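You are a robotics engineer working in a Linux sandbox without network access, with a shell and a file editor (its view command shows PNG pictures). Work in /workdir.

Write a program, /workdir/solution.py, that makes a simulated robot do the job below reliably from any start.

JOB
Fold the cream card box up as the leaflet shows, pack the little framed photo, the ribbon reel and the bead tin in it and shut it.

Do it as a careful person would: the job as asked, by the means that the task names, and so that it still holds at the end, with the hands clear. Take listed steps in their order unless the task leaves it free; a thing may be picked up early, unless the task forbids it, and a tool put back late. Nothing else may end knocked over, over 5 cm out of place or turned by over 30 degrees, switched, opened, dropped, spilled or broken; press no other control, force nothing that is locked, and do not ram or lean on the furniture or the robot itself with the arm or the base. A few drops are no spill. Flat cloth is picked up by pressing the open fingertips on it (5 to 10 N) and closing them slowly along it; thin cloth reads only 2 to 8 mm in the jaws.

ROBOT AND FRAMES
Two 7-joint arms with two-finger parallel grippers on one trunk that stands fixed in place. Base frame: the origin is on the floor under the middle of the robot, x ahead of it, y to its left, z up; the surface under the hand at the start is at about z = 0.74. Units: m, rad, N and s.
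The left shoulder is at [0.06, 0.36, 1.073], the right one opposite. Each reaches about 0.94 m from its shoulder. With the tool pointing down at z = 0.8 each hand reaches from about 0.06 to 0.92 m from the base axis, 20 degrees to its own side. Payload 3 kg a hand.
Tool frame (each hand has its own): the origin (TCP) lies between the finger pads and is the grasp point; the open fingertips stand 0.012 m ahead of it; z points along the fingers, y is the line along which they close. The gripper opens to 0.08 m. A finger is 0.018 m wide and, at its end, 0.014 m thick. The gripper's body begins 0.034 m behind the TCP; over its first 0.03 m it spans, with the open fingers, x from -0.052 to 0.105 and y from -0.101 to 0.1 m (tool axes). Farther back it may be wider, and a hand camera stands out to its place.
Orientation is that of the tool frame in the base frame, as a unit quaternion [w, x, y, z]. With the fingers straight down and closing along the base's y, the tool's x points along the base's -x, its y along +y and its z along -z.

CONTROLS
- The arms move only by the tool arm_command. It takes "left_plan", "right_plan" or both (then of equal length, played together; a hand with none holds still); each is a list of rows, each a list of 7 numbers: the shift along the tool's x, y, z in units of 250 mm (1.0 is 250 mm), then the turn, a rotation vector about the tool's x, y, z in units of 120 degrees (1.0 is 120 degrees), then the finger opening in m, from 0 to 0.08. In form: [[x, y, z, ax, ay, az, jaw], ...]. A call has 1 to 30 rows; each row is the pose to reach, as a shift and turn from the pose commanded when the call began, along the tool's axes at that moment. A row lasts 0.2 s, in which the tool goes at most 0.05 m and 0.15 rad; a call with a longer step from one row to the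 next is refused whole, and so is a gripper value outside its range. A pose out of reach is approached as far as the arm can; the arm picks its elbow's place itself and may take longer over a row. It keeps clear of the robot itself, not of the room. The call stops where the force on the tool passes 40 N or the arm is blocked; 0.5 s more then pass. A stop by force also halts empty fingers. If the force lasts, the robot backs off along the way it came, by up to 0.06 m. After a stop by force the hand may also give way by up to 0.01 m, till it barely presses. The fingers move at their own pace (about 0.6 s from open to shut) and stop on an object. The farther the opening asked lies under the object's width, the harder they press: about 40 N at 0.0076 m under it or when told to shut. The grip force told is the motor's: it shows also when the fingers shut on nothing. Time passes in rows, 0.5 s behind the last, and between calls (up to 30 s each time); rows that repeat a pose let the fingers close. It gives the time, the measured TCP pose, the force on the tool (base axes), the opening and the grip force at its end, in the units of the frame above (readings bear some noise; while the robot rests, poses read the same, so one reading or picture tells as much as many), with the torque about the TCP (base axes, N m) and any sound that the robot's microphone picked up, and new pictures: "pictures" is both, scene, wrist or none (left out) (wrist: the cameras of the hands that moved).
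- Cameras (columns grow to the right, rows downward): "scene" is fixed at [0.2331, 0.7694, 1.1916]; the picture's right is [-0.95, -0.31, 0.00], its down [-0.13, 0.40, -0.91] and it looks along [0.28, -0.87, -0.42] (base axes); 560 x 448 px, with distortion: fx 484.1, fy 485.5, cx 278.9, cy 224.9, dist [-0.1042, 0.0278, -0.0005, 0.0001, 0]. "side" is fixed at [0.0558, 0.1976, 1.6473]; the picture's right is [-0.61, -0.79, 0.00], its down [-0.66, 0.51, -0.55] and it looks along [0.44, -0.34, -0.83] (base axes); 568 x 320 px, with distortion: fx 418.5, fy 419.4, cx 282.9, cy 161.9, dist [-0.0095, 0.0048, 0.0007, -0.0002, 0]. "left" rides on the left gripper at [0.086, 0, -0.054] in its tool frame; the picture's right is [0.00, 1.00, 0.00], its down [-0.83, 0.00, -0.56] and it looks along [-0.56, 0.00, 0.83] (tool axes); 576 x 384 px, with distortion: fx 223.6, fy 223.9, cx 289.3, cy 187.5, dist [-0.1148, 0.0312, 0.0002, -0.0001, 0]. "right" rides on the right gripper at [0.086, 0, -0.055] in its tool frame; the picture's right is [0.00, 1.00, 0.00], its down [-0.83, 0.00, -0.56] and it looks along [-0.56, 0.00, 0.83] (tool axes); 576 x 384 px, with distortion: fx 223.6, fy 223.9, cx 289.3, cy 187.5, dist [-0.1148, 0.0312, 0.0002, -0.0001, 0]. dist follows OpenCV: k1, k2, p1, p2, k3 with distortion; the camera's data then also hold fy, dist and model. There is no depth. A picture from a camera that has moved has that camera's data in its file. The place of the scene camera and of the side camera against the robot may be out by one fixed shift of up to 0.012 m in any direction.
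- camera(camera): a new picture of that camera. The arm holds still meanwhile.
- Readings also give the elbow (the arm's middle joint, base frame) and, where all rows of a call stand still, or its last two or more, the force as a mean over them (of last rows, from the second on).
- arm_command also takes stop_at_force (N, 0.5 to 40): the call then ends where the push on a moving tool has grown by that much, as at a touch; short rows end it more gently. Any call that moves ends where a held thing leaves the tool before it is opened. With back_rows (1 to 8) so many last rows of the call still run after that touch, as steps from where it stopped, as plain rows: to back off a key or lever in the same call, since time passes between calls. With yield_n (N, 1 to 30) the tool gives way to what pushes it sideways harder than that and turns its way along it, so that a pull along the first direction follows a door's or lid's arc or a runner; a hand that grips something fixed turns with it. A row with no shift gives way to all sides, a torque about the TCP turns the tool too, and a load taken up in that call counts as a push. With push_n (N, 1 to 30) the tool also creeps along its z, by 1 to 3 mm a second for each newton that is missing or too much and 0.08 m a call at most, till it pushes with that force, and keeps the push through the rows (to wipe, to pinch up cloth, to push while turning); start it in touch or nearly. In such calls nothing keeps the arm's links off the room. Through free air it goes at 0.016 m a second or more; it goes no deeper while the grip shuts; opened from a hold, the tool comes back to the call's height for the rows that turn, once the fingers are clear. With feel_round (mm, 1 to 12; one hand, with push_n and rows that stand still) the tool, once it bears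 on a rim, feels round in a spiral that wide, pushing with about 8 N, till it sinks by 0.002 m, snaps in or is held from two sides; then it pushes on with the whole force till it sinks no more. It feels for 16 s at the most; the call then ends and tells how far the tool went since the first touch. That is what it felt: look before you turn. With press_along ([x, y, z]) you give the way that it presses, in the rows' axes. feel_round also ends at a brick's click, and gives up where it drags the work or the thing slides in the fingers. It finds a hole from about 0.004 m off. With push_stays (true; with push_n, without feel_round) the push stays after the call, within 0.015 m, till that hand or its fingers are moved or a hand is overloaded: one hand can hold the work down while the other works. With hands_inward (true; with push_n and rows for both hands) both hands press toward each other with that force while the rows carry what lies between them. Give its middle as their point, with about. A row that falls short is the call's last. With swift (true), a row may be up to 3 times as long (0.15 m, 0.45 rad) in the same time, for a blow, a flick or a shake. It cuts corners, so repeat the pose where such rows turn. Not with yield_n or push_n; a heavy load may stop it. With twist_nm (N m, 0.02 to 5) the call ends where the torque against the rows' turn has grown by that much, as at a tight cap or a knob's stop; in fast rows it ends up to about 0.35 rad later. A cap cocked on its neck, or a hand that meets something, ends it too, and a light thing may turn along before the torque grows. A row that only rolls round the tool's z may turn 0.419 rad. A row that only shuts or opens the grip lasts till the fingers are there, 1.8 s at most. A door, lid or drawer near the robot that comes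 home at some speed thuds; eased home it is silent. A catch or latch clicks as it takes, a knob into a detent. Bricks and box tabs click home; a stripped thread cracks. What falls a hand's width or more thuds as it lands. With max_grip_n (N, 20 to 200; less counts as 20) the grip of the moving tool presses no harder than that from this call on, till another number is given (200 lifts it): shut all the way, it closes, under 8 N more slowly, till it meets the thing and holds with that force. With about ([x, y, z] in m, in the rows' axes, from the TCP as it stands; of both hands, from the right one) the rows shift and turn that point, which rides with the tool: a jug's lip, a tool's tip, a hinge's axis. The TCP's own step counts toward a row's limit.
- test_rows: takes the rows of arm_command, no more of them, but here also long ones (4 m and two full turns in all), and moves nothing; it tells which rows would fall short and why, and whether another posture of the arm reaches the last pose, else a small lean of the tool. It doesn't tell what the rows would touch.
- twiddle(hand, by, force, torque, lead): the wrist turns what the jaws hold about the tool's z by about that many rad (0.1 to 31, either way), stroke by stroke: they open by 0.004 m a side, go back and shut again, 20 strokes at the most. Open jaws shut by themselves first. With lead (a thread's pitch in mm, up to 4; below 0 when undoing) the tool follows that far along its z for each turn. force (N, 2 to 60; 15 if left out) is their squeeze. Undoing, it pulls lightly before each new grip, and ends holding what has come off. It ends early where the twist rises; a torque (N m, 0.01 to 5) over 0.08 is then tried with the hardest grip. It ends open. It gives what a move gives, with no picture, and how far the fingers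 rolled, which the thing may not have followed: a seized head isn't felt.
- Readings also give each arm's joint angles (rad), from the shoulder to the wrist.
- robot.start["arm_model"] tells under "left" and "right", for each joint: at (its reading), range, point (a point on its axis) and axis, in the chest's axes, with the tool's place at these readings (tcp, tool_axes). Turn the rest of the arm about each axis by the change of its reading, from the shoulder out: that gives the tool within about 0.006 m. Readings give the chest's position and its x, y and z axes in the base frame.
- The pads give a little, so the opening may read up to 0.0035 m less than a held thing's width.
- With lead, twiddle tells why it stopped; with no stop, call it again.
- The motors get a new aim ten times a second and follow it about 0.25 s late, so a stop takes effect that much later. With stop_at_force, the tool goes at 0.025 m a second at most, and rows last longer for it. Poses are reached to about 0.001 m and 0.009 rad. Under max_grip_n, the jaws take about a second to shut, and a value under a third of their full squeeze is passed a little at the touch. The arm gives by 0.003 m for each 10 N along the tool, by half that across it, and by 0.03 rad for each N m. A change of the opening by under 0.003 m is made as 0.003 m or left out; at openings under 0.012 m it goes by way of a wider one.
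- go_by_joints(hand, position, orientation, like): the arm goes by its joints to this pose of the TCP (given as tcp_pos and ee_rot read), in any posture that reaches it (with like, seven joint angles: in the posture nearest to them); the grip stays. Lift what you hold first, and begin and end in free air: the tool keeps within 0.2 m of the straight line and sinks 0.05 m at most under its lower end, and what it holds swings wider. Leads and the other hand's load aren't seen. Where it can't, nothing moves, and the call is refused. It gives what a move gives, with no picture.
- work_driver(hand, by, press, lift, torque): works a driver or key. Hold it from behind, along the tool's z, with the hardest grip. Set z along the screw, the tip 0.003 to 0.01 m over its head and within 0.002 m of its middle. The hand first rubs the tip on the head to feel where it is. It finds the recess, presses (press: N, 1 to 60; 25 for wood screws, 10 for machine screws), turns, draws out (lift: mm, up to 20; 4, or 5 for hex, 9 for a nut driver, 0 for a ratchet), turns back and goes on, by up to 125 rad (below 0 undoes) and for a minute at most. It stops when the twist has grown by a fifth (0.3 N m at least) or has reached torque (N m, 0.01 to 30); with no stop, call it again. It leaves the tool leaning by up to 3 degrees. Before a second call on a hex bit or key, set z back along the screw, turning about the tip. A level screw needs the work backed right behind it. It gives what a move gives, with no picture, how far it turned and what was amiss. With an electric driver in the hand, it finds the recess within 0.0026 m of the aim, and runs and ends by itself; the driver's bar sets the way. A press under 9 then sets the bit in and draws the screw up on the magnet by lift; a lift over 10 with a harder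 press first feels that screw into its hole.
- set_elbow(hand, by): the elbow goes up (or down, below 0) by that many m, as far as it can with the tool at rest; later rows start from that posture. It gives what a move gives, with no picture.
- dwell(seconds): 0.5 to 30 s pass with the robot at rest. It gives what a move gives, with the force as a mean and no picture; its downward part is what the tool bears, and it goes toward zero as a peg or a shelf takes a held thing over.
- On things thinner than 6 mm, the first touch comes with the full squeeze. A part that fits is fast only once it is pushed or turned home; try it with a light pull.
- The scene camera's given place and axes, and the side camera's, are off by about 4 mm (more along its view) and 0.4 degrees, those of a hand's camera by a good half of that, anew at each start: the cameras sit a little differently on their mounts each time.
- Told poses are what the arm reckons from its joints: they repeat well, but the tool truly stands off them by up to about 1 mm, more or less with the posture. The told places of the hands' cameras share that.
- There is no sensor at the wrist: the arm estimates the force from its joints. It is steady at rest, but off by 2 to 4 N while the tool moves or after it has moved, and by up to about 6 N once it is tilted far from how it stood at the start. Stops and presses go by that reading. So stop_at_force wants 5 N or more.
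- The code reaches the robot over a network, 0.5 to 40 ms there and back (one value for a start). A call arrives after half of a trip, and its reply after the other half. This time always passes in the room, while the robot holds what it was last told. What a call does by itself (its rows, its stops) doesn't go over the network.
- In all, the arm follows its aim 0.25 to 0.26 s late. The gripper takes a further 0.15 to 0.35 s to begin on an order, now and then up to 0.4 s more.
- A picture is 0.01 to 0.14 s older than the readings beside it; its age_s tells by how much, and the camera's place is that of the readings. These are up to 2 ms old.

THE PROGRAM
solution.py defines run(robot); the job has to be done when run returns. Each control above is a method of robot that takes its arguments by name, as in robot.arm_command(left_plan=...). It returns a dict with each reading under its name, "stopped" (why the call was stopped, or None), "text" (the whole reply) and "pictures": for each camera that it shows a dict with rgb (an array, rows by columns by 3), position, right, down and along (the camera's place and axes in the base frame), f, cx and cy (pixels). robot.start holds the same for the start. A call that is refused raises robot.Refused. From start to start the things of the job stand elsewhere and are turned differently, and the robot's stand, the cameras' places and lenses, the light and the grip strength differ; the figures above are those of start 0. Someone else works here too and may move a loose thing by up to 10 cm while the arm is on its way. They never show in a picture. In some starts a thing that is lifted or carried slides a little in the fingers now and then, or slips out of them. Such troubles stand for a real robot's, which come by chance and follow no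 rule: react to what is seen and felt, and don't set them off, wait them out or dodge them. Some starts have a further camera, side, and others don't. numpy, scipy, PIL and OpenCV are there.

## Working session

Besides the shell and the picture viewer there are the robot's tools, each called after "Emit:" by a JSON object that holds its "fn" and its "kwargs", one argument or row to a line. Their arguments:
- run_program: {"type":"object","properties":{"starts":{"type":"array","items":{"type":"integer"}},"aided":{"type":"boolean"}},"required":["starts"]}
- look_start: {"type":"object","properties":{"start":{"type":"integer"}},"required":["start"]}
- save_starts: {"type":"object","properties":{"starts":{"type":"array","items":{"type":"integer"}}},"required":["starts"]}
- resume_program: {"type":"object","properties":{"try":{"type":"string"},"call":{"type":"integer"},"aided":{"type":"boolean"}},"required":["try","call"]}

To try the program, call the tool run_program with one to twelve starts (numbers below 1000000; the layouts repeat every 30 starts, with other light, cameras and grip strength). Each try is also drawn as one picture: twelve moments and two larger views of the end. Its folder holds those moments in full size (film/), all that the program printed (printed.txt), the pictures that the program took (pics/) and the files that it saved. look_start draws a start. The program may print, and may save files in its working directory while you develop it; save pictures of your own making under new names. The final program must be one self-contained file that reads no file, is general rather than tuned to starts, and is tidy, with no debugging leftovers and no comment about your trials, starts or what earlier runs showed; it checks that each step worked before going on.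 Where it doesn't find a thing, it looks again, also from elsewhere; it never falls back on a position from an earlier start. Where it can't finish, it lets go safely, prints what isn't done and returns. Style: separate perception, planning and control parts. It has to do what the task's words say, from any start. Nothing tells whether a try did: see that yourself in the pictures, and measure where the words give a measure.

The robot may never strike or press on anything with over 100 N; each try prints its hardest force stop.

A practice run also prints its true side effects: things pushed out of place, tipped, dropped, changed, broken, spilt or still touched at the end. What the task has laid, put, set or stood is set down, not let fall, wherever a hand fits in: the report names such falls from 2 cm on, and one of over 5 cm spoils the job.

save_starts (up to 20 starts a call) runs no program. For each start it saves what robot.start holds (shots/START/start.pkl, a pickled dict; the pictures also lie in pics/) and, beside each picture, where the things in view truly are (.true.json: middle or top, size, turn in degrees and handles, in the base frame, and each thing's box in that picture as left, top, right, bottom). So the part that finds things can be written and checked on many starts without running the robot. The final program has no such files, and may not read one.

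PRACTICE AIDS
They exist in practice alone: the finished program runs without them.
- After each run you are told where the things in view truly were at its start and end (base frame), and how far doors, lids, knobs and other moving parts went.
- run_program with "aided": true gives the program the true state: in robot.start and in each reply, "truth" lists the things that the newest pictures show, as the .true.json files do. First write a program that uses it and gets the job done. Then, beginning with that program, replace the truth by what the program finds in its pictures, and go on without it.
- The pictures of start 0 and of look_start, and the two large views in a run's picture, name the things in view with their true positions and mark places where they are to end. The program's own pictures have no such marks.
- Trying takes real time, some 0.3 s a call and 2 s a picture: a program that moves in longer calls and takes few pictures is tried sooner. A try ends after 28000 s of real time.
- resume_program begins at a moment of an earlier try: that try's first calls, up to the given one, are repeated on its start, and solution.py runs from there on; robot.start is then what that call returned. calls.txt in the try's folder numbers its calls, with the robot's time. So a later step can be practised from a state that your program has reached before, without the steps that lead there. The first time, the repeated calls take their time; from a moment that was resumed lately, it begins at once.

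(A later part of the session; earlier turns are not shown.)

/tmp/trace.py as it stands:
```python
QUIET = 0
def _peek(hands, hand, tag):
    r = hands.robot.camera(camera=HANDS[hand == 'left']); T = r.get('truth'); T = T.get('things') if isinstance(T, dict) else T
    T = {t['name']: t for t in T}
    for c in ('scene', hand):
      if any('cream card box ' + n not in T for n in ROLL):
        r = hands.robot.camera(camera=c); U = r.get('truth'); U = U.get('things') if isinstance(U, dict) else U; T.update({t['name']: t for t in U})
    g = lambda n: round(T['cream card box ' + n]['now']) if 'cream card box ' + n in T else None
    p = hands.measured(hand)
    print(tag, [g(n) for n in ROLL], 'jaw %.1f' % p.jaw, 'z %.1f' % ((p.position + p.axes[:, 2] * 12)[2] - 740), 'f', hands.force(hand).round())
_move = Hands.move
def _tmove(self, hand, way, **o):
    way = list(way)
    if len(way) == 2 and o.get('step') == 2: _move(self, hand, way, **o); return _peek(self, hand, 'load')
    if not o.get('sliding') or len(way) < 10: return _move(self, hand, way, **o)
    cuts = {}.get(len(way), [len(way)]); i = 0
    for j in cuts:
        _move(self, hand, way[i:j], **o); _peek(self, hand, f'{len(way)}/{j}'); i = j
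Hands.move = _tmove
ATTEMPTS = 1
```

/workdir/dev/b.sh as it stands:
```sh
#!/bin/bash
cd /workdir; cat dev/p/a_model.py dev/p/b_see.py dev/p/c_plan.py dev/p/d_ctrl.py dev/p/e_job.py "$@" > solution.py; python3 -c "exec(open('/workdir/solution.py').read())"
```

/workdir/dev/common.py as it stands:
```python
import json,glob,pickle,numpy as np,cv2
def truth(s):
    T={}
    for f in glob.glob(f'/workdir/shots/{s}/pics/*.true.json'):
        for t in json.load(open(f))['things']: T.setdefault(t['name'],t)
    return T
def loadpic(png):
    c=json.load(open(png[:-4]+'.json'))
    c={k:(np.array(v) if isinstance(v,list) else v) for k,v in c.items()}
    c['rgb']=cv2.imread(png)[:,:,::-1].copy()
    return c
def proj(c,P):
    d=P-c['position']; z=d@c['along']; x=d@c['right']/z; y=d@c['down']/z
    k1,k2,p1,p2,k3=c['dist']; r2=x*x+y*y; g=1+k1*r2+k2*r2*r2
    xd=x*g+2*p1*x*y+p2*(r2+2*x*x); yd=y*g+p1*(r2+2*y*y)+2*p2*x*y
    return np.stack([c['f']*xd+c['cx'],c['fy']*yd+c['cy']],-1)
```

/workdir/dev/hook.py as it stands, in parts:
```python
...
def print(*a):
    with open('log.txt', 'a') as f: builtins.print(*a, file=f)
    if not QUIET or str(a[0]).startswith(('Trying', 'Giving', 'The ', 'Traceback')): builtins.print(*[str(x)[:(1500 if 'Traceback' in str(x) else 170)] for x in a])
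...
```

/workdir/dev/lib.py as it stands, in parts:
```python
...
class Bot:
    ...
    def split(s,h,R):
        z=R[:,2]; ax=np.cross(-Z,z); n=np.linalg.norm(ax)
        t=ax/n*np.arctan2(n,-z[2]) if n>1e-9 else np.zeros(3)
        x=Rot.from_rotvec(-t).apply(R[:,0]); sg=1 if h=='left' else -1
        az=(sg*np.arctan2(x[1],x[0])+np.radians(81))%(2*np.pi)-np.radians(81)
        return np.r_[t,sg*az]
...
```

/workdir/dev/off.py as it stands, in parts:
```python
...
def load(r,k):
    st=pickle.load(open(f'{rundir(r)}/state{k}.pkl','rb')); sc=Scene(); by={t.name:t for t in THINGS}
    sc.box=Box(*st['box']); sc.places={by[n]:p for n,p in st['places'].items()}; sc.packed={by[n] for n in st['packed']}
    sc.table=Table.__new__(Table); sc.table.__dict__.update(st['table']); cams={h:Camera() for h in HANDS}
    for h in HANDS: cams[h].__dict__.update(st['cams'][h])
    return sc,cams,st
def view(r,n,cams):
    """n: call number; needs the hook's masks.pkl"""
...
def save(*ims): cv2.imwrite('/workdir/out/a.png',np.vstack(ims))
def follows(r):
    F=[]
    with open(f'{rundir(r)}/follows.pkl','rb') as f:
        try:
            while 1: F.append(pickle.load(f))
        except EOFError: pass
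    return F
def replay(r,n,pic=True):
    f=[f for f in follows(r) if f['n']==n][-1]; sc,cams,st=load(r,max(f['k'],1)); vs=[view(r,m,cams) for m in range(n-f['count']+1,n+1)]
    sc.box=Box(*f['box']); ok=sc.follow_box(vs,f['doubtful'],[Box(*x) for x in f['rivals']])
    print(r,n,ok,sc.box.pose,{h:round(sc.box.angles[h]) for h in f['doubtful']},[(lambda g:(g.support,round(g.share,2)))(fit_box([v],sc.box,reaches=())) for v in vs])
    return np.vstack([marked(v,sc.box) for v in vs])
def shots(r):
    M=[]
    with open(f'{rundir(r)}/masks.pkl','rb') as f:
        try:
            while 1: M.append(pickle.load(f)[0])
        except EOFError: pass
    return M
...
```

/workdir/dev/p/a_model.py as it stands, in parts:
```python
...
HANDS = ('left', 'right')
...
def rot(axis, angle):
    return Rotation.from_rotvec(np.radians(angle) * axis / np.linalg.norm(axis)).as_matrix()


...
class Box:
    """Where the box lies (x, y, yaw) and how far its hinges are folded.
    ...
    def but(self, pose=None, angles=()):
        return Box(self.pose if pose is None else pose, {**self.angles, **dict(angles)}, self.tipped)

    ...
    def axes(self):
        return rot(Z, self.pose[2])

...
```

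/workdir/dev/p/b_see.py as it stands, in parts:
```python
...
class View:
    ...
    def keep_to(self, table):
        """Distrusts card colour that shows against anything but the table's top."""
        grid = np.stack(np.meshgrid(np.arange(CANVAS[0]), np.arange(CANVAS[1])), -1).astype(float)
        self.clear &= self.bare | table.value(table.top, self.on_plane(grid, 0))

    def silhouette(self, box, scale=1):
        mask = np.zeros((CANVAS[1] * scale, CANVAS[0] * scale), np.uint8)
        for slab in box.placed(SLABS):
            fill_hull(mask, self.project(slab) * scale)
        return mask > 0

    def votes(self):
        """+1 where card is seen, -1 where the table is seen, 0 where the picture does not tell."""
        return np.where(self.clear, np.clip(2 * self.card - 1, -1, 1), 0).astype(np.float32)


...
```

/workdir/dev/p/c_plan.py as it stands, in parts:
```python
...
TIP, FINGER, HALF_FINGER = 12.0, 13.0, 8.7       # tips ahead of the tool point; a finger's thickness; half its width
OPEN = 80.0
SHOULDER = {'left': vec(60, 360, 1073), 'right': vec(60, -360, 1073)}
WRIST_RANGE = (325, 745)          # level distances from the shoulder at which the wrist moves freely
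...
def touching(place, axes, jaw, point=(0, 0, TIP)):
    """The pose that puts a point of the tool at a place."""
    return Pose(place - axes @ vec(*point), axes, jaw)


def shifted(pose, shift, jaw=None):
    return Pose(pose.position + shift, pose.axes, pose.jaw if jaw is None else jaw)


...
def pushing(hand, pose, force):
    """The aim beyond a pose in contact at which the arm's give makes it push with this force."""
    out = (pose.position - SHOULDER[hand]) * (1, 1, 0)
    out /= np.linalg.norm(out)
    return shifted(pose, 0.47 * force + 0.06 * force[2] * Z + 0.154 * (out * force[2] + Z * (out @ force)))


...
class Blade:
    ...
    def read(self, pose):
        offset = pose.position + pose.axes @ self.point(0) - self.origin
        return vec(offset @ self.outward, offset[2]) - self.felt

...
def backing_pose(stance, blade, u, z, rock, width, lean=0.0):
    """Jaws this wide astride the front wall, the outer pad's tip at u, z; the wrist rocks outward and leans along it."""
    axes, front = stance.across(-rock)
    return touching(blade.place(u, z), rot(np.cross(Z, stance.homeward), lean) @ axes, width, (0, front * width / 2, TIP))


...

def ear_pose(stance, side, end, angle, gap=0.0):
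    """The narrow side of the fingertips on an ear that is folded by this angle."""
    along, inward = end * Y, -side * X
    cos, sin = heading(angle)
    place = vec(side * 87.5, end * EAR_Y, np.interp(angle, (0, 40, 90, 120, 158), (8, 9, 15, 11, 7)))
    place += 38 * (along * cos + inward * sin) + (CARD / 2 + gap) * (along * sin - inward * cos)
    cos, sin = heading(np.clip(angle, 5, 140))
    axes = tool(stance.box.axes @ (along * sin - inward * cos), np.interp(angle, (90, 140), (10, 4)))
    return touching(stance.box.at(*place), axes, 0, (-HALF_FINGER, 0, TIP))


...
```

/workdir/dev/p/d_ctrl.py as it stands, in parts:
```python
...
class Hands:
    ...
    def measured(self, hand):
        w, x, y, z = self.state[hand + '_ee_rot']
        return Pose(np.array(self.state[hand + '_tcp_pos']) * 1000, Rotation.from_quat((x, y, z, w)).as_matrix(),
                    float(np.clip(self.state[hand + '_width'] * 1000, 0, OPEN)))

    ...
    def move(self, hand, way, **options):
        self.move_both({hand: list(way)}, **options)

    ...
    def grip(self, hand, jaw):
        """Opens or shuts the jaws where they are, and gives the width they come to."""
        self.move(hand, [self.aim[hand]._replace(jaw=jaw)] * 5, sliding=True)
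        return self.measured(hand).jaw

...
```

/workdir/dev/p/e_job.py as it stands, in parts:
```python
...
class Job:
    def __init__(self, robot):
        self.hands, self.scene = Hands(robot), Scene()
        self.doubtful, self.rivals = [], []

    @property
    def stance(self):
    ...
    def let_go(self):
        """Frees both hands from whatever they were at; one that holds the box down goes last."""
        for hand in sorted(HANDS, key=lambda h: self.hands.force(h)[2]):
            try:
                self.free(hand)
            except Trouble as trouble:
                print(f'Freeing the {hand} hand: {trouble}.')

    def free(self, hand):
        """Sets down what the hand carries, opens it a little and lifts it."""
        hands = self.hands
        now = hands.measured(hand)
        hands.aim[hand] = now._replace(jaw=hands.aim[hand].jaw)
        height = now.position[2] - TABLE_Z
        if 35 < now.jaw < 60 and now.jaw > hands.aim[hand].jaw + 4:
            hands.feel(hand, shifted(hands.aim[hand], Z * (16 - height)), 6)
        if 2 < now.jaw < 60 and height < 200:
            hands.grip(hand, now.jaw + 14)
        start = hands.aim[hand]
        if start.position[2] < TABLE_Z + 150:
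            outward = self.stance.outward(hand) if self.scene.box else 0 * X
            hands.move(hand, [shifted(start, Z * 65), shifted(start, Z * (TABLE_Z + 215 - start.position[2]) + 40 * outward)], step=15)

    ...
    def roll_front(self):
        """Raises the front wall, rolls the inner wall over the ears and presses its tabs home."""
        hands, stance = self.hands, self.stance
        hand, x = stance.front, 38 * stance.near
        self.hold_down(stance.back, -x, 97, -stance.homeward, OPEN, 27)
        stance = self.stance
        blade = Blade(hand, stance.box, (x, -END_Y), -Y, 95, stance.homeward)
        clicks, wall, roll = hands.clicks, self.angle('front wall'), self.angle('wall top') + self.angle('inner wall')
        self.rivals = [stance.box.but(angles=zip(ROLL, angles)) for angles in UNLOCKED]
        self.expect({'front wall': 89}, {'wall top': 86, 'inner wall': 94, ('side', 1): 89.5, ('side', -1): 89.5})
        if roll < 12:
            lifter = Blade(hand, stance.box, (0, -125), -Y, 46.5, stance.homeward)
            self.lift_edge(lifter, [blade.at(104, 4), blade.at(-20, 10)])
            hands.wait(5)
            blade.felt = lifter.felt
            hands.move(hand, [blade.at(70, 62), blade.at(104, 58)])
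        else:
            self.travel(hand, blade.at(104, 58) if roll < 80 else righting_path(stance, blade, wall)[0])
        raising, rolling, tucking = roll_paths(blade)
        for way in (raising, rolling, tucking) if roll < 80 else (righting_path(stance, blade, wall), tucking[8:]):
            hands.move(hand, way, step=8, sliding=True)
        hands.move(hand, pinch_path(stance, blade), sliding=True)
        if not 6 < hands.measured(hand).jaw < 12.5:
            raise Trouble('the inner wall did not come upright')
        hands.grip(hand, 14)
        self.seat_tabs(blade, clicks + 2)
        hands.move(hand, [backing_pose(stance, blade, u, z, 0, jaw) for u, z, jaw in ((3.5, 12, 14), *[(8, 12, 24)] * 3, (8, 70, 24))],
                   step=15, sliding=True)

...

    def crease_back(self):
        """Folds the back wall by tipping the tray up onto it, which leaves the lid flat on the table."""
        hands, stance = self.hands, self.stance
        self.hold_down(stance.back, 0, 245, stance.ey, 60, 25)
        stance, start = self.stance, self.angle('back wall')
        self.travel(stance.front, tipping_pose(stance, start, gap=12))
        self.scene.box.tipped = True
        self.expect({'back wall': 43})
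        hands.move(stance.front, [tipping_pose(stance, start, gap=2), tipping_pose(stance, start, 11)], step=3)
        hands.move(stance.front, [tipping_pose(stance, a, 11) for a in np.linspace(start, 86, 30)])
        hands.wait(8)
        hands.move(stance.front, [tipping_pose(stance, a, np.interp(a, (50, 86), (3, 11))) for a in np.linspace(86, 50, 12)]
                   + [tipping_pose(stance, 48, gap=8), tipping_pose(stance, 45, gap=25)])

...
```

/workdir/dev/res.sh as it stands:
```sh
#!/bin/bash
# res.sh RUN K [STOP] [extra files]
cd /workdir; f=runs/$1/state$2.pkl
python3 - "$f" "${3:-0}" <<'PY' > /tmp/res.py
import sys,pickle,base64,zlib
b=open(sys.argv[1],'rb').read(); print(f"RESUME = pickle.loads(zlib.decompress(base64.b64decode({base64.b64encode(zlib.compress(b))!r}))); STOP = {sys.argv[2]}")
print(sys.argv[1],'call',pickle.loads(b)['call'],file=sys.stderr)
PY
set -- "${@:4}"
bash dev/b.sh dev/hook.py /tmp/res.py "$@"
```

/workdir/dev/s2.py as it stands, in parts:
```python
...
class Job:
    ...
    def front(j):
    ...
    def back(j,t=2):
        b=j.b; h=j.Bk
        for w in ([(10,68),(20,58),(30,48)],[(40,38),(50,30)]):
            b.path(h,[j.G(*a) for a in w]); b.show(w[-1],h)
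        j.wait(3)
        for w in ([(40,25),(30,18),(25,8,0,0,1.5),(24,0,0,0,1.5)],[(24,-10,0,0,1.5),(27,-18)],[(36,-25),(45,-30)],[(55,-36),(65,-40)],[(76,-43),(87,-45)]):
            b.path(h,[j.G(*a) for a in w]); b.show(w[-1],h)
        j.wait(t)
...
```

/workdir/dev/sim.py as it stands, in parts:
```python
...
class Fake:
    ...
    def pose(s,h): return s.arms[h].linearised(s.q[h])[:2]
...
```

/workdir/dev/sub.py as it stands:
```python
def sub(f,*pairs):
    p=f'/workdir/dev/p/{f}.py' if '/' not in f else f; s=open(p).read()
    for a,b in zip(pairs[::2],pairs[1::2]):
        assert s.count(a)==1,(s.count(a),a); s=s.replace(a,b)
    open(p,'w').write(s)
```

View /workdir/out/a.png

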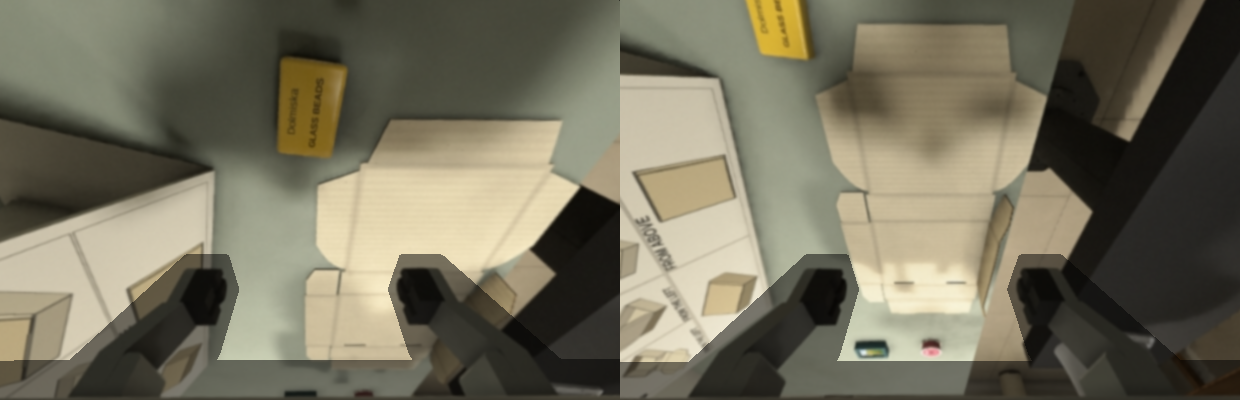

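```bash
cd /workdir; cat > /tmp/e.py <<'EOF'
exec(open('/workdir/dev/sub.py').read())
s=open('/workdir/dev/p/e_job.py').read(); a=s.index('        hands.grip(hand, 14)\n        self.seat_tabs'); b=s.index('    def crease_back')
open('/workdir/dev/p/e_job.py','w').write(s[:a]+'''        hands.grip(hand, 13)
        self.seat_tabs(blade, clicks + 2)
        hands.move(hand, [backing_pose(stance, blade, u, z, 0, jaw) for u, z, jaw in ((3.5, 12, 13), *[(8, 12, 24)] * 3, (8, 70, 24))],
                   step=15, sliding=True)

    def seat_tabs(self, blade, clicks):
        """The palm's edge presses the roll down, harder each time, while the inner finger sweeps the tabs over their slots."""
        hands, hand, stance = self.hands, blade.hand, self.stance
        astride = backing_pose(stance, blade, 3.5, 12, 0, 13, lean=12)
        hands.move(hand, [astride], step=3, turn=4)
        idle = hands.force(hand)[2]
        hands.move(hand, [shifted(astride, -7 * Z)], step=2)
        for force in (12, 24, 29, 33, 34):
            pressed = pushing(hand, hands.aim[hand], 0.7 * (hands.force(hand)[2] - idle - force) * Z)
            hands.move(hand, [pressed] * 2, step=2)
            if hands.clicks < clicks and force > 20:
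                hands.move(hand, sweeping_path(stance, pressed), turn=0.8, sliding=True)
            if hands.clicks >= clicks and force > 25:
                break
        hands.move(hand, [astride], step=5, sliding=True)

'''+s[b:])
sub('c_plan','def ear_pose(','''def sweeping_path(stance, pose):
    """Rocks the hand about its palm, so that the fingertips swing out toward the front wall and back."""
    palm = pose.position - PALM * pose.axes[:, 2]
    return [touching(palm, rot(stance.ex, -angle) @ pose.axes, pose.jaw, (0, 0, -PALM)) for angle in (7, 7, 7, 0)]


def ear_pose(''','OPEN = 80.0\n','OPEN, PALM = 80.0, 34.0\n')
sub('e_job','''key=lambda h: self.hands.force(h)[2]):''','''key=lambda h: h == self.holder):''',
'self.doubtful, self.rivals = [], []\n\n    @property','self.doubtful, self.rivals, self.holder = [], [], None\n\n    @property',
'''        hands = self.hands
        contact = touching(''','''        hands, self.holder = self.hands, hand
        contact = touching(''')
sub('/tmp/trace.py',"round(T['cream card box ' + n]['now'])","round(T['cream card box ' + n]['now'], 1)","    if not o.get('sliding') or","    if o.get('turn') == 0.8: _move(self, hand, way[:3], **o); _peek(self, hand, 'out'); _move(self, hand, way[3:], **o); return\n    if not o.get('sliding') or")
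EOF
python3 /tmp/e.py; bash dev/res.sh 071_start41 8 9 /tmp/trace.py
```

```text
runs/071_start41/state8.pkl call 226
```

Emit:
{"fn": "resume_program", "kwargs": {
  "try": "071_start41",
  "call": 226,
  "aided": true
}}

```text
start 41: the program ran to its end; ended at 547 s after 58 calls; force stops 0; side effects: none; picture: runs/079_start41/film.png
truly, at the start (base frame, m): cream card box middle [0.474, 0.035, 0.741], turned -170.0 degrees; little framed photo middle [0.576, 0.297, 0.748], turned -83.0 degrees; cream card box inside top [0.474, 0.033, 0.743], turned -170.0 degrees; ribbon reel middle [0.399, 0.306, 0.749], turned -79.0 degrees; bead tin middle [0.478, -0.336, 0.749], turned -67.0 degrees; cream card box left lid wing middle [0.605, -0.141, 0.741], turned to 0.0 degrees (shut 90.0, open 0.0); cream card box left back ear middle [0.598, -0.044, 0.741], turned to 0.0 degrees (shut 90.0, open 0.0); cream card box lid middle [0.507, -0.155, 0.741], turned to 0.0 degrees (shut 90.0, open 0.0); cream card box back wall middle [0.491, -0.063, 0.741], turned to -0.0 degrees (shut 90.0, open 0.0); gift box leaflet middle [0.803, -0.064, 0.873], turned -77.0 degrees; cream card box lid flap middle [0.522, -0.244, 0.741], turned to 0.0 degrees (shut 90.0, open 0.0); cream card box left side middle [0.582, 0.054, 0.741], turned to 0.0 degrees (shut 90.0, open 0.0); cream card box right lid wing middle [0.41, -0.175, 0.741], turned to 0.0 degrees (shut 90.0, open 0.0); cream card box right back ear middle [0.383, -0.081, 0.741], turned to 0.0 degrees (shut 90.0, open 0.0); cream card box inner wall middle [0.448, 0.183, 0.741], turned to 0.0 degrees (shut 90.0, open 0.0); cream card box wall top middle [0.453, 0.158, 0.741], turned to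 -0.0 degrees (shut 90.0, open 0.0)
truly, at the end (base frame, m): cream card box middle [0.405, -0.013, 0.741], turned -179.0 degrees; little framed photo middle [0.576, 0.297, 0.748], turned -83.0 degrees; cream card box inside top [0.405, -0.015, 0.743], turned -179.0 degrees; ribbon reel middle [0.399, 0.306, 0.749], turned -79.0 degrees; bead tin middle [0.548, -0.353, 0.749], turned -67.0 degrees; cream card box wall top middle [0.403, 0.091, 0.781], turned to 38.7 degrees (shut 90.0, open 0.0); cream card box inner wall middle [0.404, 0.069, 0.79], turned to 73.8 degrees (shut 90.0, open 0.0); cream card box front wall middle [0.403, 0.077, 0.759], turned to 52.4 degrees (shut 90.0, open 0.0); cream card box lid middle [0.407, -0.207, 0.742], turned to -0.0 degrees (shut 90.0, open 0.0); cream card box left front ear middle [0.463, 0.061, 0.765], turned to 88.2 degrees (shut 90.0, open 0.0); cream card box right front ear middle [0.345, 0.06, 0.765], turned to 88.3 degrees (shut 90.0, open 0.0); cream card box lid flap middle [0.408, -0.296, 0.742], turned to 0.1 degrees (shut 90.0, open 0.0); cream card box left lid wing middle [0.506, -0.208, 0.742], turned to 0.2 degrees (shut 90.0, open 0.0); cream card box right lid wing middle [0.308, -0.211, 0.742], turned to 0.2 degrees (shut 90.0, open 0.0); cream card box back wall middle [0.406, -0.113, 0.742], turned to 0.0 degrees (shut 90.0, open 0.0); cream card box left back ear middle [0.468, -0.085, 0.765], turned to 90.8 degrees (shut 90.0, open 0.0)
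truly, parts that move: cream card box left lid wing turns from 90 (shut) to 0 (open) degrees: 0 at the start, 0 to 0.2 on the way, 0.2 at the end; cream card box left back ear turns from 90 (shut) to 0 (open) degrees: 0 at the start, 0 to 91.3 on the way, 90.8 at the end; cream card box lid turns from 90 (shut) to 0 (open) degrees: 0 at the start, -0.2 to 0.4 on the way, -0 at the end; cream card box back wall turns from 90 (shut) to 0 (open) degrees: -0 at the start, -1.1 to 0.7 on the way, 0 at the end; cream card box lid flap turns from 90 (shut) to 0 (open) degrees: 0 at the start, 0 to 0.1 on the way, 0.1 at the end; cream card box left side turns from 90 (shut) to 0 (open) degrees: 0 at the start, 0 to 88.4 on the way, 87.1 at the end; cream card box right lid wing turns from 90 (shut) to 0 (open) degrees: 0 at the start, 0 to 0.2 on the way, 0.2 at the end; cream card box right back ear turns from 90 (shut) to 0 (open) degrees: 0 at the start, 0 to 92.9 on the way, 92.4 at the end
== 8 roll and lock the front wall (call 226)
12/12 [90.7, 27.4, 63.1] jaw 60.2 z 53.7 f [-1.  2.  3.]
28/28 [90.5, 28.4, 127.5] jaw 27.2 z 13.4 f [ 0. -2.  2.]
   ! 243 stopped in row 20 (left hand): the held thing left the tool; the commanded pose is now the measured one
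   ! 244 stopped in row 5 (left hand): the held thing left the tool; the commanded pose is now the measured one
45/45 [90.5, 60.1, 119.4] jaw 9.0 z 7.1 f [-0. -0. -1.]
load [90.3, 54.4, 118.7] jaw 13.4 z 8.8 f [-1.  2. 13.]
load [89.6, 67.1, 106.9] jaw 13.8 z 7.3 f [ 2.  2. 23.]
out [90.6, 68.7, 108.3] jaw 14.1 z 7.4 f [-1. -3. 20.]
   ! 252 stopped in row 4 (left hand): the held thing left the tool; the commanded pose is now the measured one
load [89.5, 70.1, 106.5] jaw 14.4 z 7.3 f [-1.  2. 31.]
out [90.6, 68.8, 108.0] jaw 14.1 z 7.5 f [-2. -3. 24.]
load [89.5, 70.2, 106.6] jaw 14.4 z 6.9 f [ 1.  3. 32.]
out [90.7, 68.8, 108.0] jaw 14.1 z 7.0 f [-2. -0. 32.]
load [89.5, 70.3, 106.6] jaw 14.7 z 7.0 f [-0.  3. 34.]
out [90.6, 68.9, 108.1] jaw 14.1 z 7.3 f [-1. -2. 31.]
[272 t=547 cpu=14] inspect (296, 0.89) box=[404.4 -12.6 180.9] err=[-0.6  0.4 -0.1] Rs=87 Ls=87 RFe=91/88 LFe=90/88 RBe=92 LBe=92/91 F=56/52 T=56/39 I=49/74 GAP 14
   TROUBLE at 272 ['<module>:74', 'run:1714', 'run:1595', 'carry_out:1586']
Giving up: could not roll and lock the front wall. Not done: roll and lock the front wall, fold the back wall, fold the near wing, fold the far wing, fold the flap, set t
```

```bash
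cd /workdir; cat > /tmp/e.py <<'EOF'
exec(open('/workdir/dev/sub.py').read())
s=open('/workdir/dev/p/e_job.py').read(); a=s.index('    def seat_tabs'); b=s.index('    def crease_back')
open('/workdir/dev/p/e_job.py','w').write(s[:a]+'''    def seat_tabs(self, blade, clicks):
        """The palm's edge presses the roll down, harder and harder, while the inner finger keeps the tabs over their slots."""
        hands, hand, stance = self.hands, blade.hand, self.stance
        astride = backing_pose(stance, blade, 3.5, 12, 0, 13, lean=12)
        hands.move(hand, [astride], step=3, turn=4)
        idle = hands.force(hand)[2]
        hands.move(hand, [shifted(astride, -6 * Z)], step=2)
        hands.move(hand, [pushing(hand, rocked(stance, hands.aim[hand], 8), -7 * stance.ey)], step=1.5, sliding=True)
        for force in (20, 27, 32, 34, 35):
            hands.move(hand, [pushing(hand, hands.aim[hand], 0.7 * (hands.force(hand)[2] - idle - force) * Z)] * 3, step=2, sliding=True)
            if hands.clicks >= clicks and force > 25:
                break
        hands.move(hand, [astride], step=3, sliding=True)

'''+s[b:])
s=open('/workdir/dev/p/c_plan.py').read(); a=s.index('def sweeping_path'); b=s.index('def ear_pose')
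open('/workdir/dev/p/c_plan.py','w').write(s[:a]+'''def rocked(stance, pose, angle):
    """The pose turned about the palm, so that the fingertips swing toward the box's front."""
    return touching(pose.position - PALM * pose.axes[:, 2], rot(stance.ex, -angle) @ pose.axes, pose.jaw, (0, 0, -PALM))


'''+s[b:])
sub('/tmp/trace.py',"len(way) == 2 and o.get('step') == 2","o.get('step') in (2, 1.5) and (o.get('sliding') or way[0].jaw == 13)")
EOF
python3 /tmp/e.py; bash dev/res.sh 071_start41 8 9 /tmp/trace.py
```

```text
runs/071_start41/state8.pkl call 226
```

Emit:
{"fn": "resume_program", "kwargs": {
  "try": "071_start41",
  "call": 226,
  "aided": true
}}

```text
start 41: the program ran to its end; ended at 521 s after 45 calls; force stops 0; side effects: none; picture: runs/080_start41/film.png
truly, at the start (base frame, m): cream card box middle [0.474, 0.035, 0.741], turned -170.0 degrees; little framed photo middle [0.576, 0.297, 0.748], turned -83.0 degrees; cream card box inside top [0.474, 0.033, 0.743], turned -170.0 degrees; ribbon reel middle [0.399, 0.306, 0.749], turned -79.0 degrees; bead tin middle [0.478, -0.336, 0.749], turned -67.0 degrees; cream card box left lid wing middle [0.605, -0.141, 0.741], turned to 0.0 degrees (shut 90.0, open 0.0); cream card box left back ear middle [0.598, -0.044, 0.741], turned to 0.0 degrees (shut 90.0, open 0.0); cream card box lid middle [0.507, -0.155, 0.741], turned to 0.0 degrees (shut 90.0, open 0.0); cream card box back wall middle [0.491, -0.063, 0.741], turned to -0.0 degrees (shut 90.0, open 0.0); gift box leaflet middle [0.803, -0.064, 0.873], turned -77.0 degrees; cream card box lid flap middle [0.522, -0.244, 0.741], turned to 0.0 degrees (shut 90.0, open 0.0); cream card box left side middle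 [0.582, 0.054, 0.741], turned to 0.0 degrees (shut 90.0, open 0.0); cream card box right lid wing middle [0.41, -0.175, 0.741], turned to 0.0 degrees (shut 90.0, open 0.0); cream card box right back ear middle [0.383, -0.081, 0.741], turned to 0.0 degrees (shut 90.0, open 0.0); cream card box inner wall middle [0.448, 0.183, 0.741], turned to 0.0 degrees (shut 90.0, open 0.0); cream card box wall top middle [0.453, 0.158, 0.741], turned to -0.0 degrees (shut 90.0, open 0.0)
truly, at the end (base frame, m): cream card box middle [0.406, -0.02, 0.741], turned -179.0 degrees; little framed photo middle [0.576, 0.297, 0.748], turned -83.0 degrees; cream card box inside top [0.406, -0.022, 0.743], turned -179.0 degrees; ribbon reel middle [0.399, 0.306, 0.749], turned -79.0 degrees; bead tin middle [0.548, -0.353, 0.749], turned -67.0 degrees; cream card box wall top middle [0.405, 0.053, 0.787], turned to 78.4 degrees (shut 90.0, open 0.0); cream card box front wall middle [0.405, 0.057, 0.764], turned to 89.5 degrees (shut 90.0, open 0.0); cream card box lid middle [0.409, -0.213, 0.742], turned to 0.0 degrees (shut 90.0, open 0.0); cream card box inner wall middle [0.405, 0.05, 0.766], turned to 100.5 degrees (shut 90.0, open 0.0); cream card box right front ear middle [0.347, 0.052, 0.765], turned to 89.6 degrees (shut 90.0, open 0.0); cream card box left front ear middle [0.464, 0.054, 0.765], turned to 89.6 degrees (shut 90.0, open 0.0); cream card box lid flap middle [0.41, -0.303, 0.742], turned to 0.1 degrees (shut 90.0, open 0.0); cream card box left lid wing middle [0.508, -0.215, 0.742], turned to 0.2 degrees (shut 90.0, open 0.0); cream card box right lid wing middle [0.31, -0.218, 0.742], turned to 0.2 degrees (shut 90.0, open 0.0); cream card box back wall middle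 [0.408, -0.119, 0.741], turned to 0.0 degrees (shut 90.0, open 0.0); cream card box left back ear middle [0.469, -0.092, 0.764], turned to 91.2 degrees (shut 90.0, open 0.0)
truly, parts that move: cream card box left lid wing turns from 90 (shut) to 0 (open) degrees: 0 at the start, 0 to 0.2 on the way, 0.2 at the end; cream card box left back ear turns from 90 (shut) to 0 (open) degrees: 0 at the start, 0 to 91.3 on the way, 91.2 at the end; cream card box lid turns from 90 (shut) to 0 (open) degrees: 0 at the start, 0 to 0 on the way, 0 at the end; cream card box back wall turns from 90 (shut) to 0 (open) degrees: -0 at the start, -0 to 0.1 on the way, 0 at the end; cream card box lid flap turns from 90 (shut) to 0 (open) degrees: 0 at the start, 0 to 0.1 on the way, 0.1 at the end; cream card box left side turns from 90 (shut) to 0 (open) degrees: 0 at the start, 0 to 88.7 on the way, 88.7 at the end; cream card box right lid wing turns from 90 (shut) to 0 (open) degrees: 0 at the start, 0 to 0.2 on the way, 0.2 at the end; cream card box right back ear turns from 90 (shut) to 0 (open) degrees: 0 at the start, 0 to 92.9 on the way, 92.9 at the end
== 8 roll and lock the front wall (call 226)
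12/12 [90.8, 28.2, 62.3] jaw 60.2 z 53.3 f [-0.  3.  4.]
28/28 [90.5, 28.9, 127.7] jaw 26.2 z 13.3 f [ 0. -4.  2.]
45/45 [90.5, 60.1, 119.4] jaw 9.0 z 7.1 f [-2. -0.  0.]
load [90.5, 56.5, 120.1] jaw 13.1 z 8.8 f [1. 1. 8.]
load [90.6, 59.1, 120.3] jaw 15.4 z 8.9 f [  1. -15.   8.]
load [90.6, 60.1, 119.4] jaw 15.0 z 8.7 f [  3. -14.  16.]
load [90.1, 68.1, 111.9] jaw 15.0 z 7.9 f [  5. -14.  22.]
load [89.8, 73.5, 106.7] jaw 14.7 z 7.3 f [  7. -16.  26.]
   ! 252 heard: click, click
load [89.6, 80.3, 100.1] jaw 14.4 z 6.4 f [  7. -15.  32.]
[262 t=520 cpu=6] inspect (287, 0.89) box=[406.2 -20.  180.8] err=[ 0.2  0.  -0.2] Rs=90 Ls=90 RFe=91/90 LFe=90/90 RBe=92 LBe=92/91 F=90/90 T=86/78 I=94/100
```

```bash
cd /workdir; for s in 39 41; do grep -B1 '^== 8' runs/071_start$s/log.txt | head -1 | cut -c1-120; done; cat > /tmp/e.py <<'EOF'
exec(open('/workdir/dev/sub.py').read())
s=open('/workdir/dev/p/e_job.py').read(); a=s.index('    def seat_tabs'); b=s.index('    def crease_back')
open('/workdir/dev/p/e_job.py','w').write(s[:a]+'''    def seat_tabs(self, blade):
        """The palm's edge presses the roll down, harder and harder, while the inner finger keeps the tabs over their slots."""
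        hands, hand, stance = self.hands, blade.hand, self.stance
        astride = backing_pose(stance, blade, 3.5, 12, 0, 13, lean=12)
        hands.move(hand, [astride], step=3, turn=4)
        idle = hands.force(hand)
        hands.move(hand, [shifted(astride, -6 * Z)], step=2)
        hands.move(hand, [pushing(hand, rocked(stance, hands.aim[hand], 7), -3 * stance.ey)], step=1.5, sliding=True)
        for force in (20, 28, 33, 35, 35):
            lack = force - np.linalg.norm(hands.force(hand) - idle)
            hands.move(hand, [pushing(hand, hands.aim[hand], -0.7 * lack * Z)] * 4, step=2, sliding=True)
        hands.move(hand, [astride], step=3, sliding=True)

'''+s[b:])
sub('e_job','self.seat_tabs(blade, clicks + 2)','self.seat_tabs(blade)')
EOF
python3 /tmp/e.py; grep -n click dev/p/*.py;  python3 - <<'EOF'
exec(open('/workdir/dev/off.py').read())
r='071_start25'; print(shots(r)[-14:]); print(open(f'runs/{r}/calls.txt').read().split('\n')[68:92])
EOF
ls runs/071_start25/film
```

```text
[211 t=414 cpu=39] inspect (228, 0.92) box=[477.3  59.9 182.4] err=[-0.7 -0.1  0.4] Rs=82 Ls=86
[228 t=438 cpu=44] inspect (286, 0.92) box=[406.4 -20.9 181.1] err=[-0.6  0.1  0.1] Rs=87 Ls=87
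dev/p/d_ctrl.py:112:        self.robot, self.state, self.clicks = robot, dict(robot.start), 0
dev/p/d_ctrl.py:124:        self.clicks += sum(line.count('click') for line in reply['text'].splitlines() if line.startswith('heard'))
dev/p/e_job.py:311:        clicks, wall, roll = hands.clicks, self.angle('front wall'), self.angle('wall top') + self.angle('inner wall')
[50, 51, 56, 68, 69, 74, 91, 92, 97, 109, 110, 115, 127, 128]
['69 123.1 s camera', '70 129.2 s go_by_joints', '71 131.5 s arm_command', '72 133.4 s arm_command', '73 134.8 s arm_command', '74 134.8 s camera', '75 137.5 s go_by_joints', '76 139.8 s arm_command', '77 141.2 s arm_command', '78 142.9 s arm_command', '79 144.6 s arm_command', '80 147.4 s arm_command', '81 149.1 s arm_command', '82 153.9 s arm_command', '83 162.5 s dwell', '84 165.4 s arm_command', '85 166.7 s arm_command', '86 168.4 s go_by_joints', '87 169.6 s arm_command', '88 170.9 s arm_command', '89 173.7 s go_by_joints', '90 174.8 s arm_command', '91 174.8 s camera', '92 174.9 s camera']
00_0s.png
01_24s.png
02_40s.png
03_64s.png
04_83s.png
05_102s.png
06_115s.png
07_138s.png
08_162s.png
09_196s.png
10_223s.png
11_259s.png
```

View /workdir/runs/071_start25/film.png

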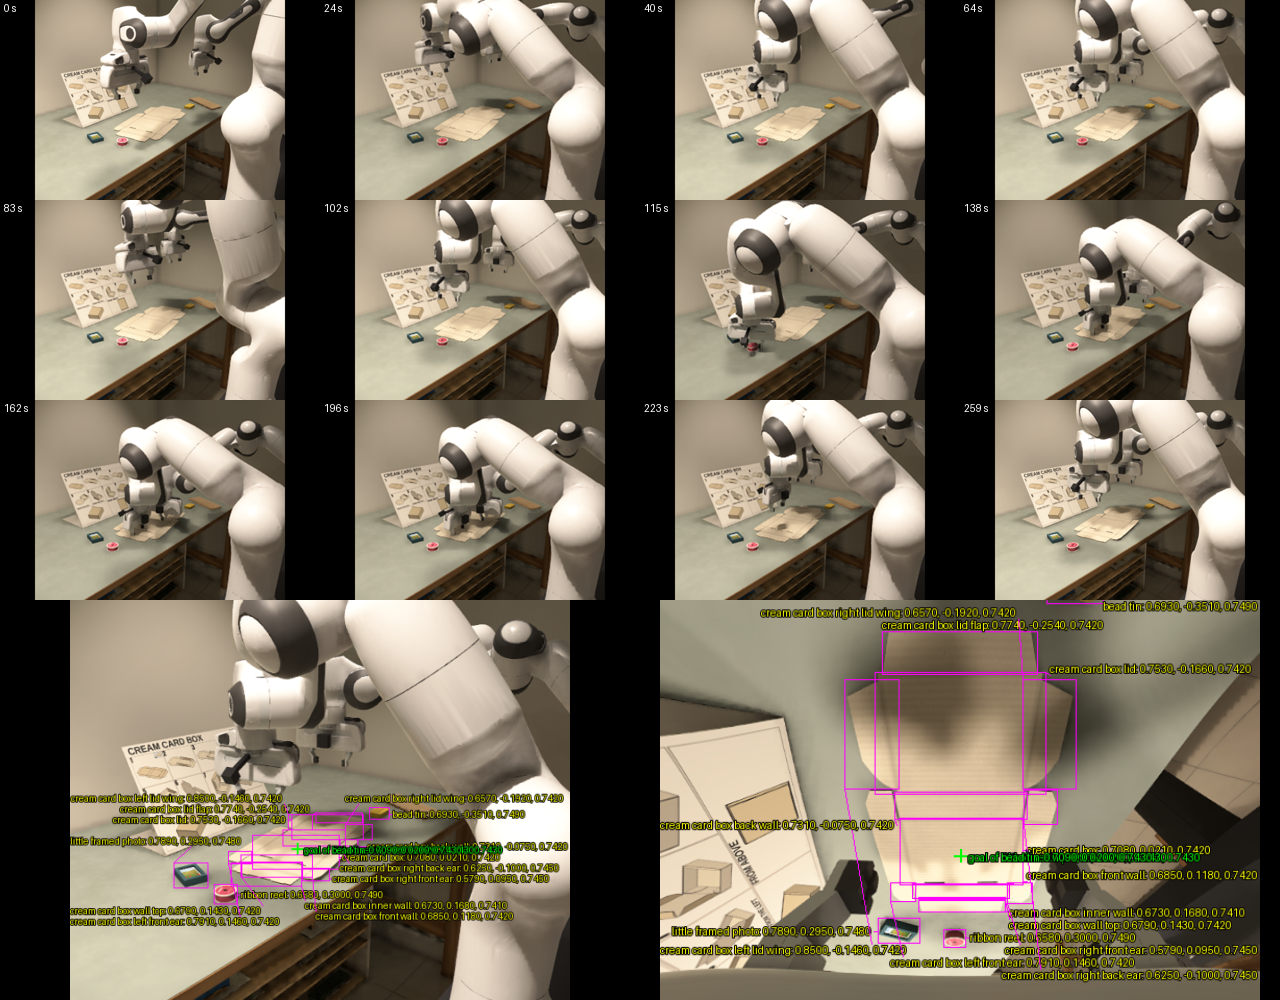

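```bash
cd /workdir; cat > /tmp/trace2.py <<'EOF'
QUIET = 0
_le = Job.lift_edge
def _hle(self, blade, then):
    hands = self.hands; mv = hands.move
    def tr(tag):
        T = {}
        for c in ('scene', 'left', 'right'):
            r = hands.robot.camera(camera=c); U = r.get('truth'); U = U.get('things') if isinstance(U, dict) else U; T.update({t['name']: t for t in U})
            if 'cream card box right side' in T and 'cream card box' in T: break
        print(tag, 'uz', blade.read(hands.measured(blade.hand)), 'felt', blade.felt, 'f', hands.force(blade.hand).round(), hands.force(HANDS[blade.hand == 'left']).round(), T.get('cream card box right side', {}).get('now'), T.get('cream card box', {}).get('centre'))
    def m(hand, way, **o):
        way = list(way)
        if len(way) == 11:
            for i, j in ((0, 1), (1, 2), (2, 3), (3, 5), (5, 11)): mv(hand, way[i:j], **o); tr(f'swing{j}')
        else: mv(hand, way, **o); tr(len(way)) if o.get('step') in (2, 12) else 0
    hands.move = m
    _le(self, blade, then); raise SystemExit
Job.lift_edge = _hle
EOF
bash dev/res.sh 071_start25 1 2 /tmp/trace2.py
```

```text
runs/071_start25/state1.pkl call 49
```

Emit:
{"fn": "resume_program", "kwargs": {
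  "try": "071_start25",
  "call": 49,
  "aided": true
}}

```text
start 25: the program ran to its end; ended at 147 s after 41 calls; force stops 0; side effects: gb box is still touched; gb box inner is still touched; gb box right side is still touched; picture: runs/081_start25/film.png
truly, at the start (base frame, m): cream card box middle [0.712, 0.019, 0.741], turned -167.0 degrees; little framed photo middle [0.789, 0.295, 0.748], turned -106.0 degrees; cream card box inside top [0.712, 0.017, 0.743], turned -167.0 degrees; ribbon reel middle [0.661, 0.241, 0.749], turned -60.0 degrees; bead tin middle [0.693, -0.351, 0.749], turned -86.0 degrees; cream card box right lid wing middle [0.658, -0.194, 0.741], turned to 0.0 degrees (shut 90.0, open 0.0); cream card box right back ear middle [0.627, -0.101, 0.741], turned to 0.0 degrees (shut 90.0, open 0.0); cream card box lid middle [0.754, -0.169, 0.741], turned to 0.0 degrees (shut 90.0, open 0.0); cream card box right side middle [0.606, -0.005, 0.741], turned to 0.0 degrees (shut 90.0, open 0.0); cream card box inner wall middle [0.679, 0.166, 0.741], turned to 0.0 degrees (shut 90.0, open 0.0); cream card box lid flap middle [0.774, -0.257, 0.741], turned to 0.0 degrees (shut 90.0, open 0.0); cream card box back wall middle [0.734, -0.078, 0.741], turned to -0.0 degrees (shut 90.0, open 0.0); cream card box right front ear middle [0.583, 0.095, 0.741], turned to -0.0 degrees (shut 90.0, open 0.0); cream card box wall top middle [0.685, 0.141, 0.741], turned to -0.0 degrees (shut 90.0, open 0.0); cream card box front wall middle [0.69, 0.116, 0.741], turned to -0.0 degrees (shut 90.0, open 0.0); cardboard base middle [0.661, -0.485, 0.745], turned 74.0 degrees
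truly, at the end (base frame, m): cream card box middle [0.714, 0.02, 0.741], turned -167.0 degrees; little framed photo middle [0.789, 0.295, 0.748], turned -106.0 degrees; cream card box inside top [0.714, 0.018, 0.743], turned -167.0 degrees; ribbon reel middle [0.658, 0.299, 0.749], turned -60.0 degrees; bead tin middle [0.693, -0.351, 0.749], turned -86.0 degrees; cream card box front wall middle [0.691, 0.117, 0.741], turned to -0.0 degrees (shut 90.0, open 0.0); cream card box wall top middle [0.685, 0.142, 0.741], turned to -0.3 degrees (shut 90.0, open 0.0); cream card box inner wall middle [0.68, 0.167, 0.741], turned to 0.4 degrees (shut 90.0, open 0.0); cream card box right back ear middle [0.642, -0.098, 0.761], turned to 0.1 degrees (shut 90.0, open 0.0); cream card box right side middle [0.62, -0.002, 0.762], turned to 62.5 degrees (shut 90.0, open 0.0); cream card box right front ear middle [0.596, 0.097, 0.761], turned to 0.0 degrees (shut 90.0, open 0.0); cream card box left front ear middle [0.797, 0.144, 0.742], turned to 0.5 degrees (shut 90.0, open 0.0); cream card box back wall middle [0.737, -0.077, 0.741], turned to 0.0 degrees (shut 90.0, open 0.0); cream card box left side middle [0.82, 0.045, 0.741], turned to 0.0 degrees (shut 90.0, open 0.0); cream card box right lid wing middle [0.662, -0.194, 0.742], turned to 0.0 degrees (shut 90.0, open 0.0); cream card box lid middle [0.758, -0.168, 0.742], turned to 0.0 degrees (shut 90.0, open 0.0)
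truly, parts that move: cream card box right lid wing turns from 90 (shut) to 0 (open) degrees: 0 at the start, 0 to 0 on the way, 0 at the end; cream card box right back ear turns from 90 (shut) to 0 (open) degrees: 0 at the start, 0 to 0.1 on the way, 0.1 at the end; cream card box lid turns from 90 (shut) to 0 (open) degrees: 0 at the start, 0 to 0 on the way, 0 at the end; cream card box right side turns from 90 (shut) to 0 (open) degrees: 0 at the start, 0 to 62.5 on the way, 62.5 at the end; cream card box inner wall turns from 90 (shut) to 0 (open) degrees: 0 at the start, 0 to 0.4 on the way, 0.4 at the end; cream card box lid flap turns from 90 (shut) to 0 (open) degrees: 0 at the start, 0 to 0 on the way, -0 at the end; cream card box back wall turns from 90 (shut) to 0 (open) degrees: -0 at the start, -0.8 to -0 on the way, 0 at the end; cream card box right front ear turns from 90 (shut) to 0 (open) degrees: -0 at the start, -0 to -0 on the way, 0 at the end
== 1 fold the near side (call 49)
[67 t=119 cpu=6] inspect (240, 0.8) box=[711.4  17.4 192.3] err=[-0.6 -1.6 -0.7]
1 uz [13.1  3.4] felt [0. 0.] f [-1. -3.  3.] [ 1.  1. 27.] -0.0 [0.712, 0.019, 0.741]
3 uz [50.2  2.6] felt [0.  0.4] f [ 0. -0. -0.] [ 0.  1. 27.] 0.0 [0.712, 0.019, 0.741]
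3 uz [42.5  1.1] felt [0.  0.4] f [-4. -2. -1.] [ 1.  1. 27.] 0.0 [0.712, 0.019, 0.741]
swing1 uz [42.   1.2] felt [-2.   0.4] f [-7. -6.  0.] [ 2.  1. 27.] 0.2 [0.714, 0.02, 0.741]
swing2 uz [41.7  5.8] felt [-2.   0.4] f [-6. -4. -2.] [ 2.  1. 27.] 6.1 [0.714, 0.02, 0.741]
swing3 uz [41.   9.5] felt [-2.   0.4] f [-6. -4. -3.] [ 2.  1. 26.] 11.1 [0.714, 0.02, 0.742]
swing5 uz [38.6 18.5] felt [-2.   0.4] f [-6. -4. -3.] [ 2.  1. 28.] 21.2 [0.714, 0.02, 0.742]
swing11 uz [16.8 40.9] felt [-2.   0.4] f [-6. -4.  3.] [ 2.  1. 27.] 62.5 [0.714, 0.02, 0.741]
```

```bash
cd /workdir; python3 - <<'EOF'
exec(open('/workdir/dev/off.py').read())
r='071_start25'; save(replay(r,92))
f=[f for f in follows(r) if f['n']==92][-1]; sc,cams,st=load(r,1); vs=[view(r,m,cams) for m in (91,92)]
for v in vs: v.keep_to(sc.table)
box=Box(*f['after'])
for v in vs:
    vo=v.votes(); print([int(vo[v.silhouette(box.but(angles={('side',1):a}))].sum()) for a in range(0,131,12)])
print(f['truth'].get('cream card box right side'))
EOF
```

```text
071_start25 92 True [711.2  18.2 192.9] {('side', 1): 54} [(75, 0.68), (143, 0.79)]
[27016, 27034, 27038, 27075, 27151, 27152, 26686, 26038, 25275, 24507, 24236]
[47261, 47345, 47338, 47283, 47210, 47096, 46674, 46109, 45473, 44806, 44615]
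None
```

View /workdir/out/a.png

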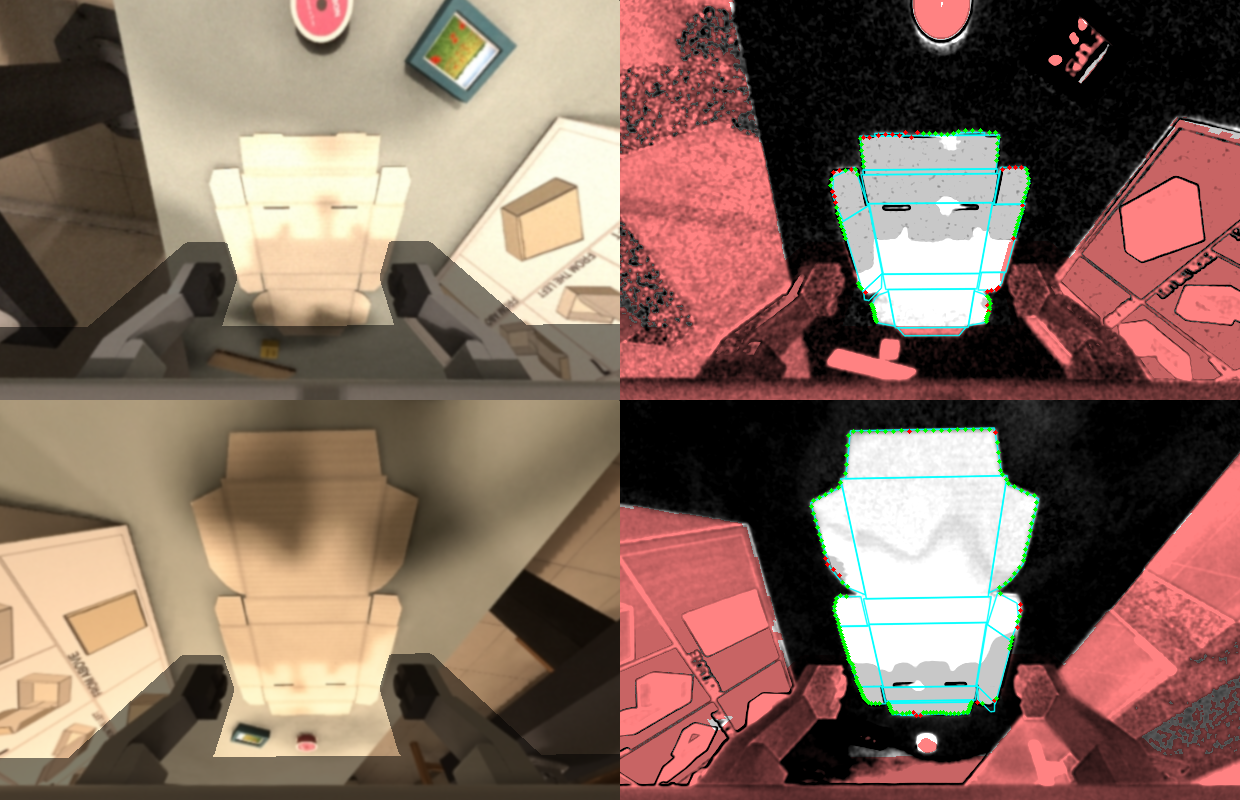

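```bash
cd /workdir; python3 - <<'EOF'
exec(open('/workdir/dev/off.py').read())
ims=[]
for r,n in (('071_start53',154),('071_start56',172)):
    im=replay(r,n); ims.append(im[:400])
    f=[f for f in follows(r) if f['n']==n][-1]; sc,cams,st=load(r,5); vs=[view(r,m,cams) for m in (n-1,n)]
    for v in vs: v.keep_to(sc.table)
    box=Box(*f['after'])
    for v in vs:
        vo=v.votes(); s=np.array([vo[v.silhouette(box.but(angles={('front ear',1):a}))].sum() for a in range(0,131,12)]); print((s-s.max()).astype(int))
save(*ims)
EOF
```

```text
071_start53 154 True [476.8  60.3 180.9] {('front ear', 1): 47, ('side', 1): 89} [(98, 1.0), (122, 0.85)]
[-79 -33   0   0   0   0   0   0   0   0   0]
[-21  -1   0   0  -6 -11 -14 -16 -20 -24 -29]
071_start56 172 True [575.2  62.  181. ] {('front ear', 1): 10, ('side', 1): 85} [(85, 0.86), (129, 0.88)]
[  0  -1 -13 -22 -22 -22 -22 -22 -22 -22 -22]
[-25   0 -19 -29 -23 -10  -8 -13 -19 -25 -34]
```

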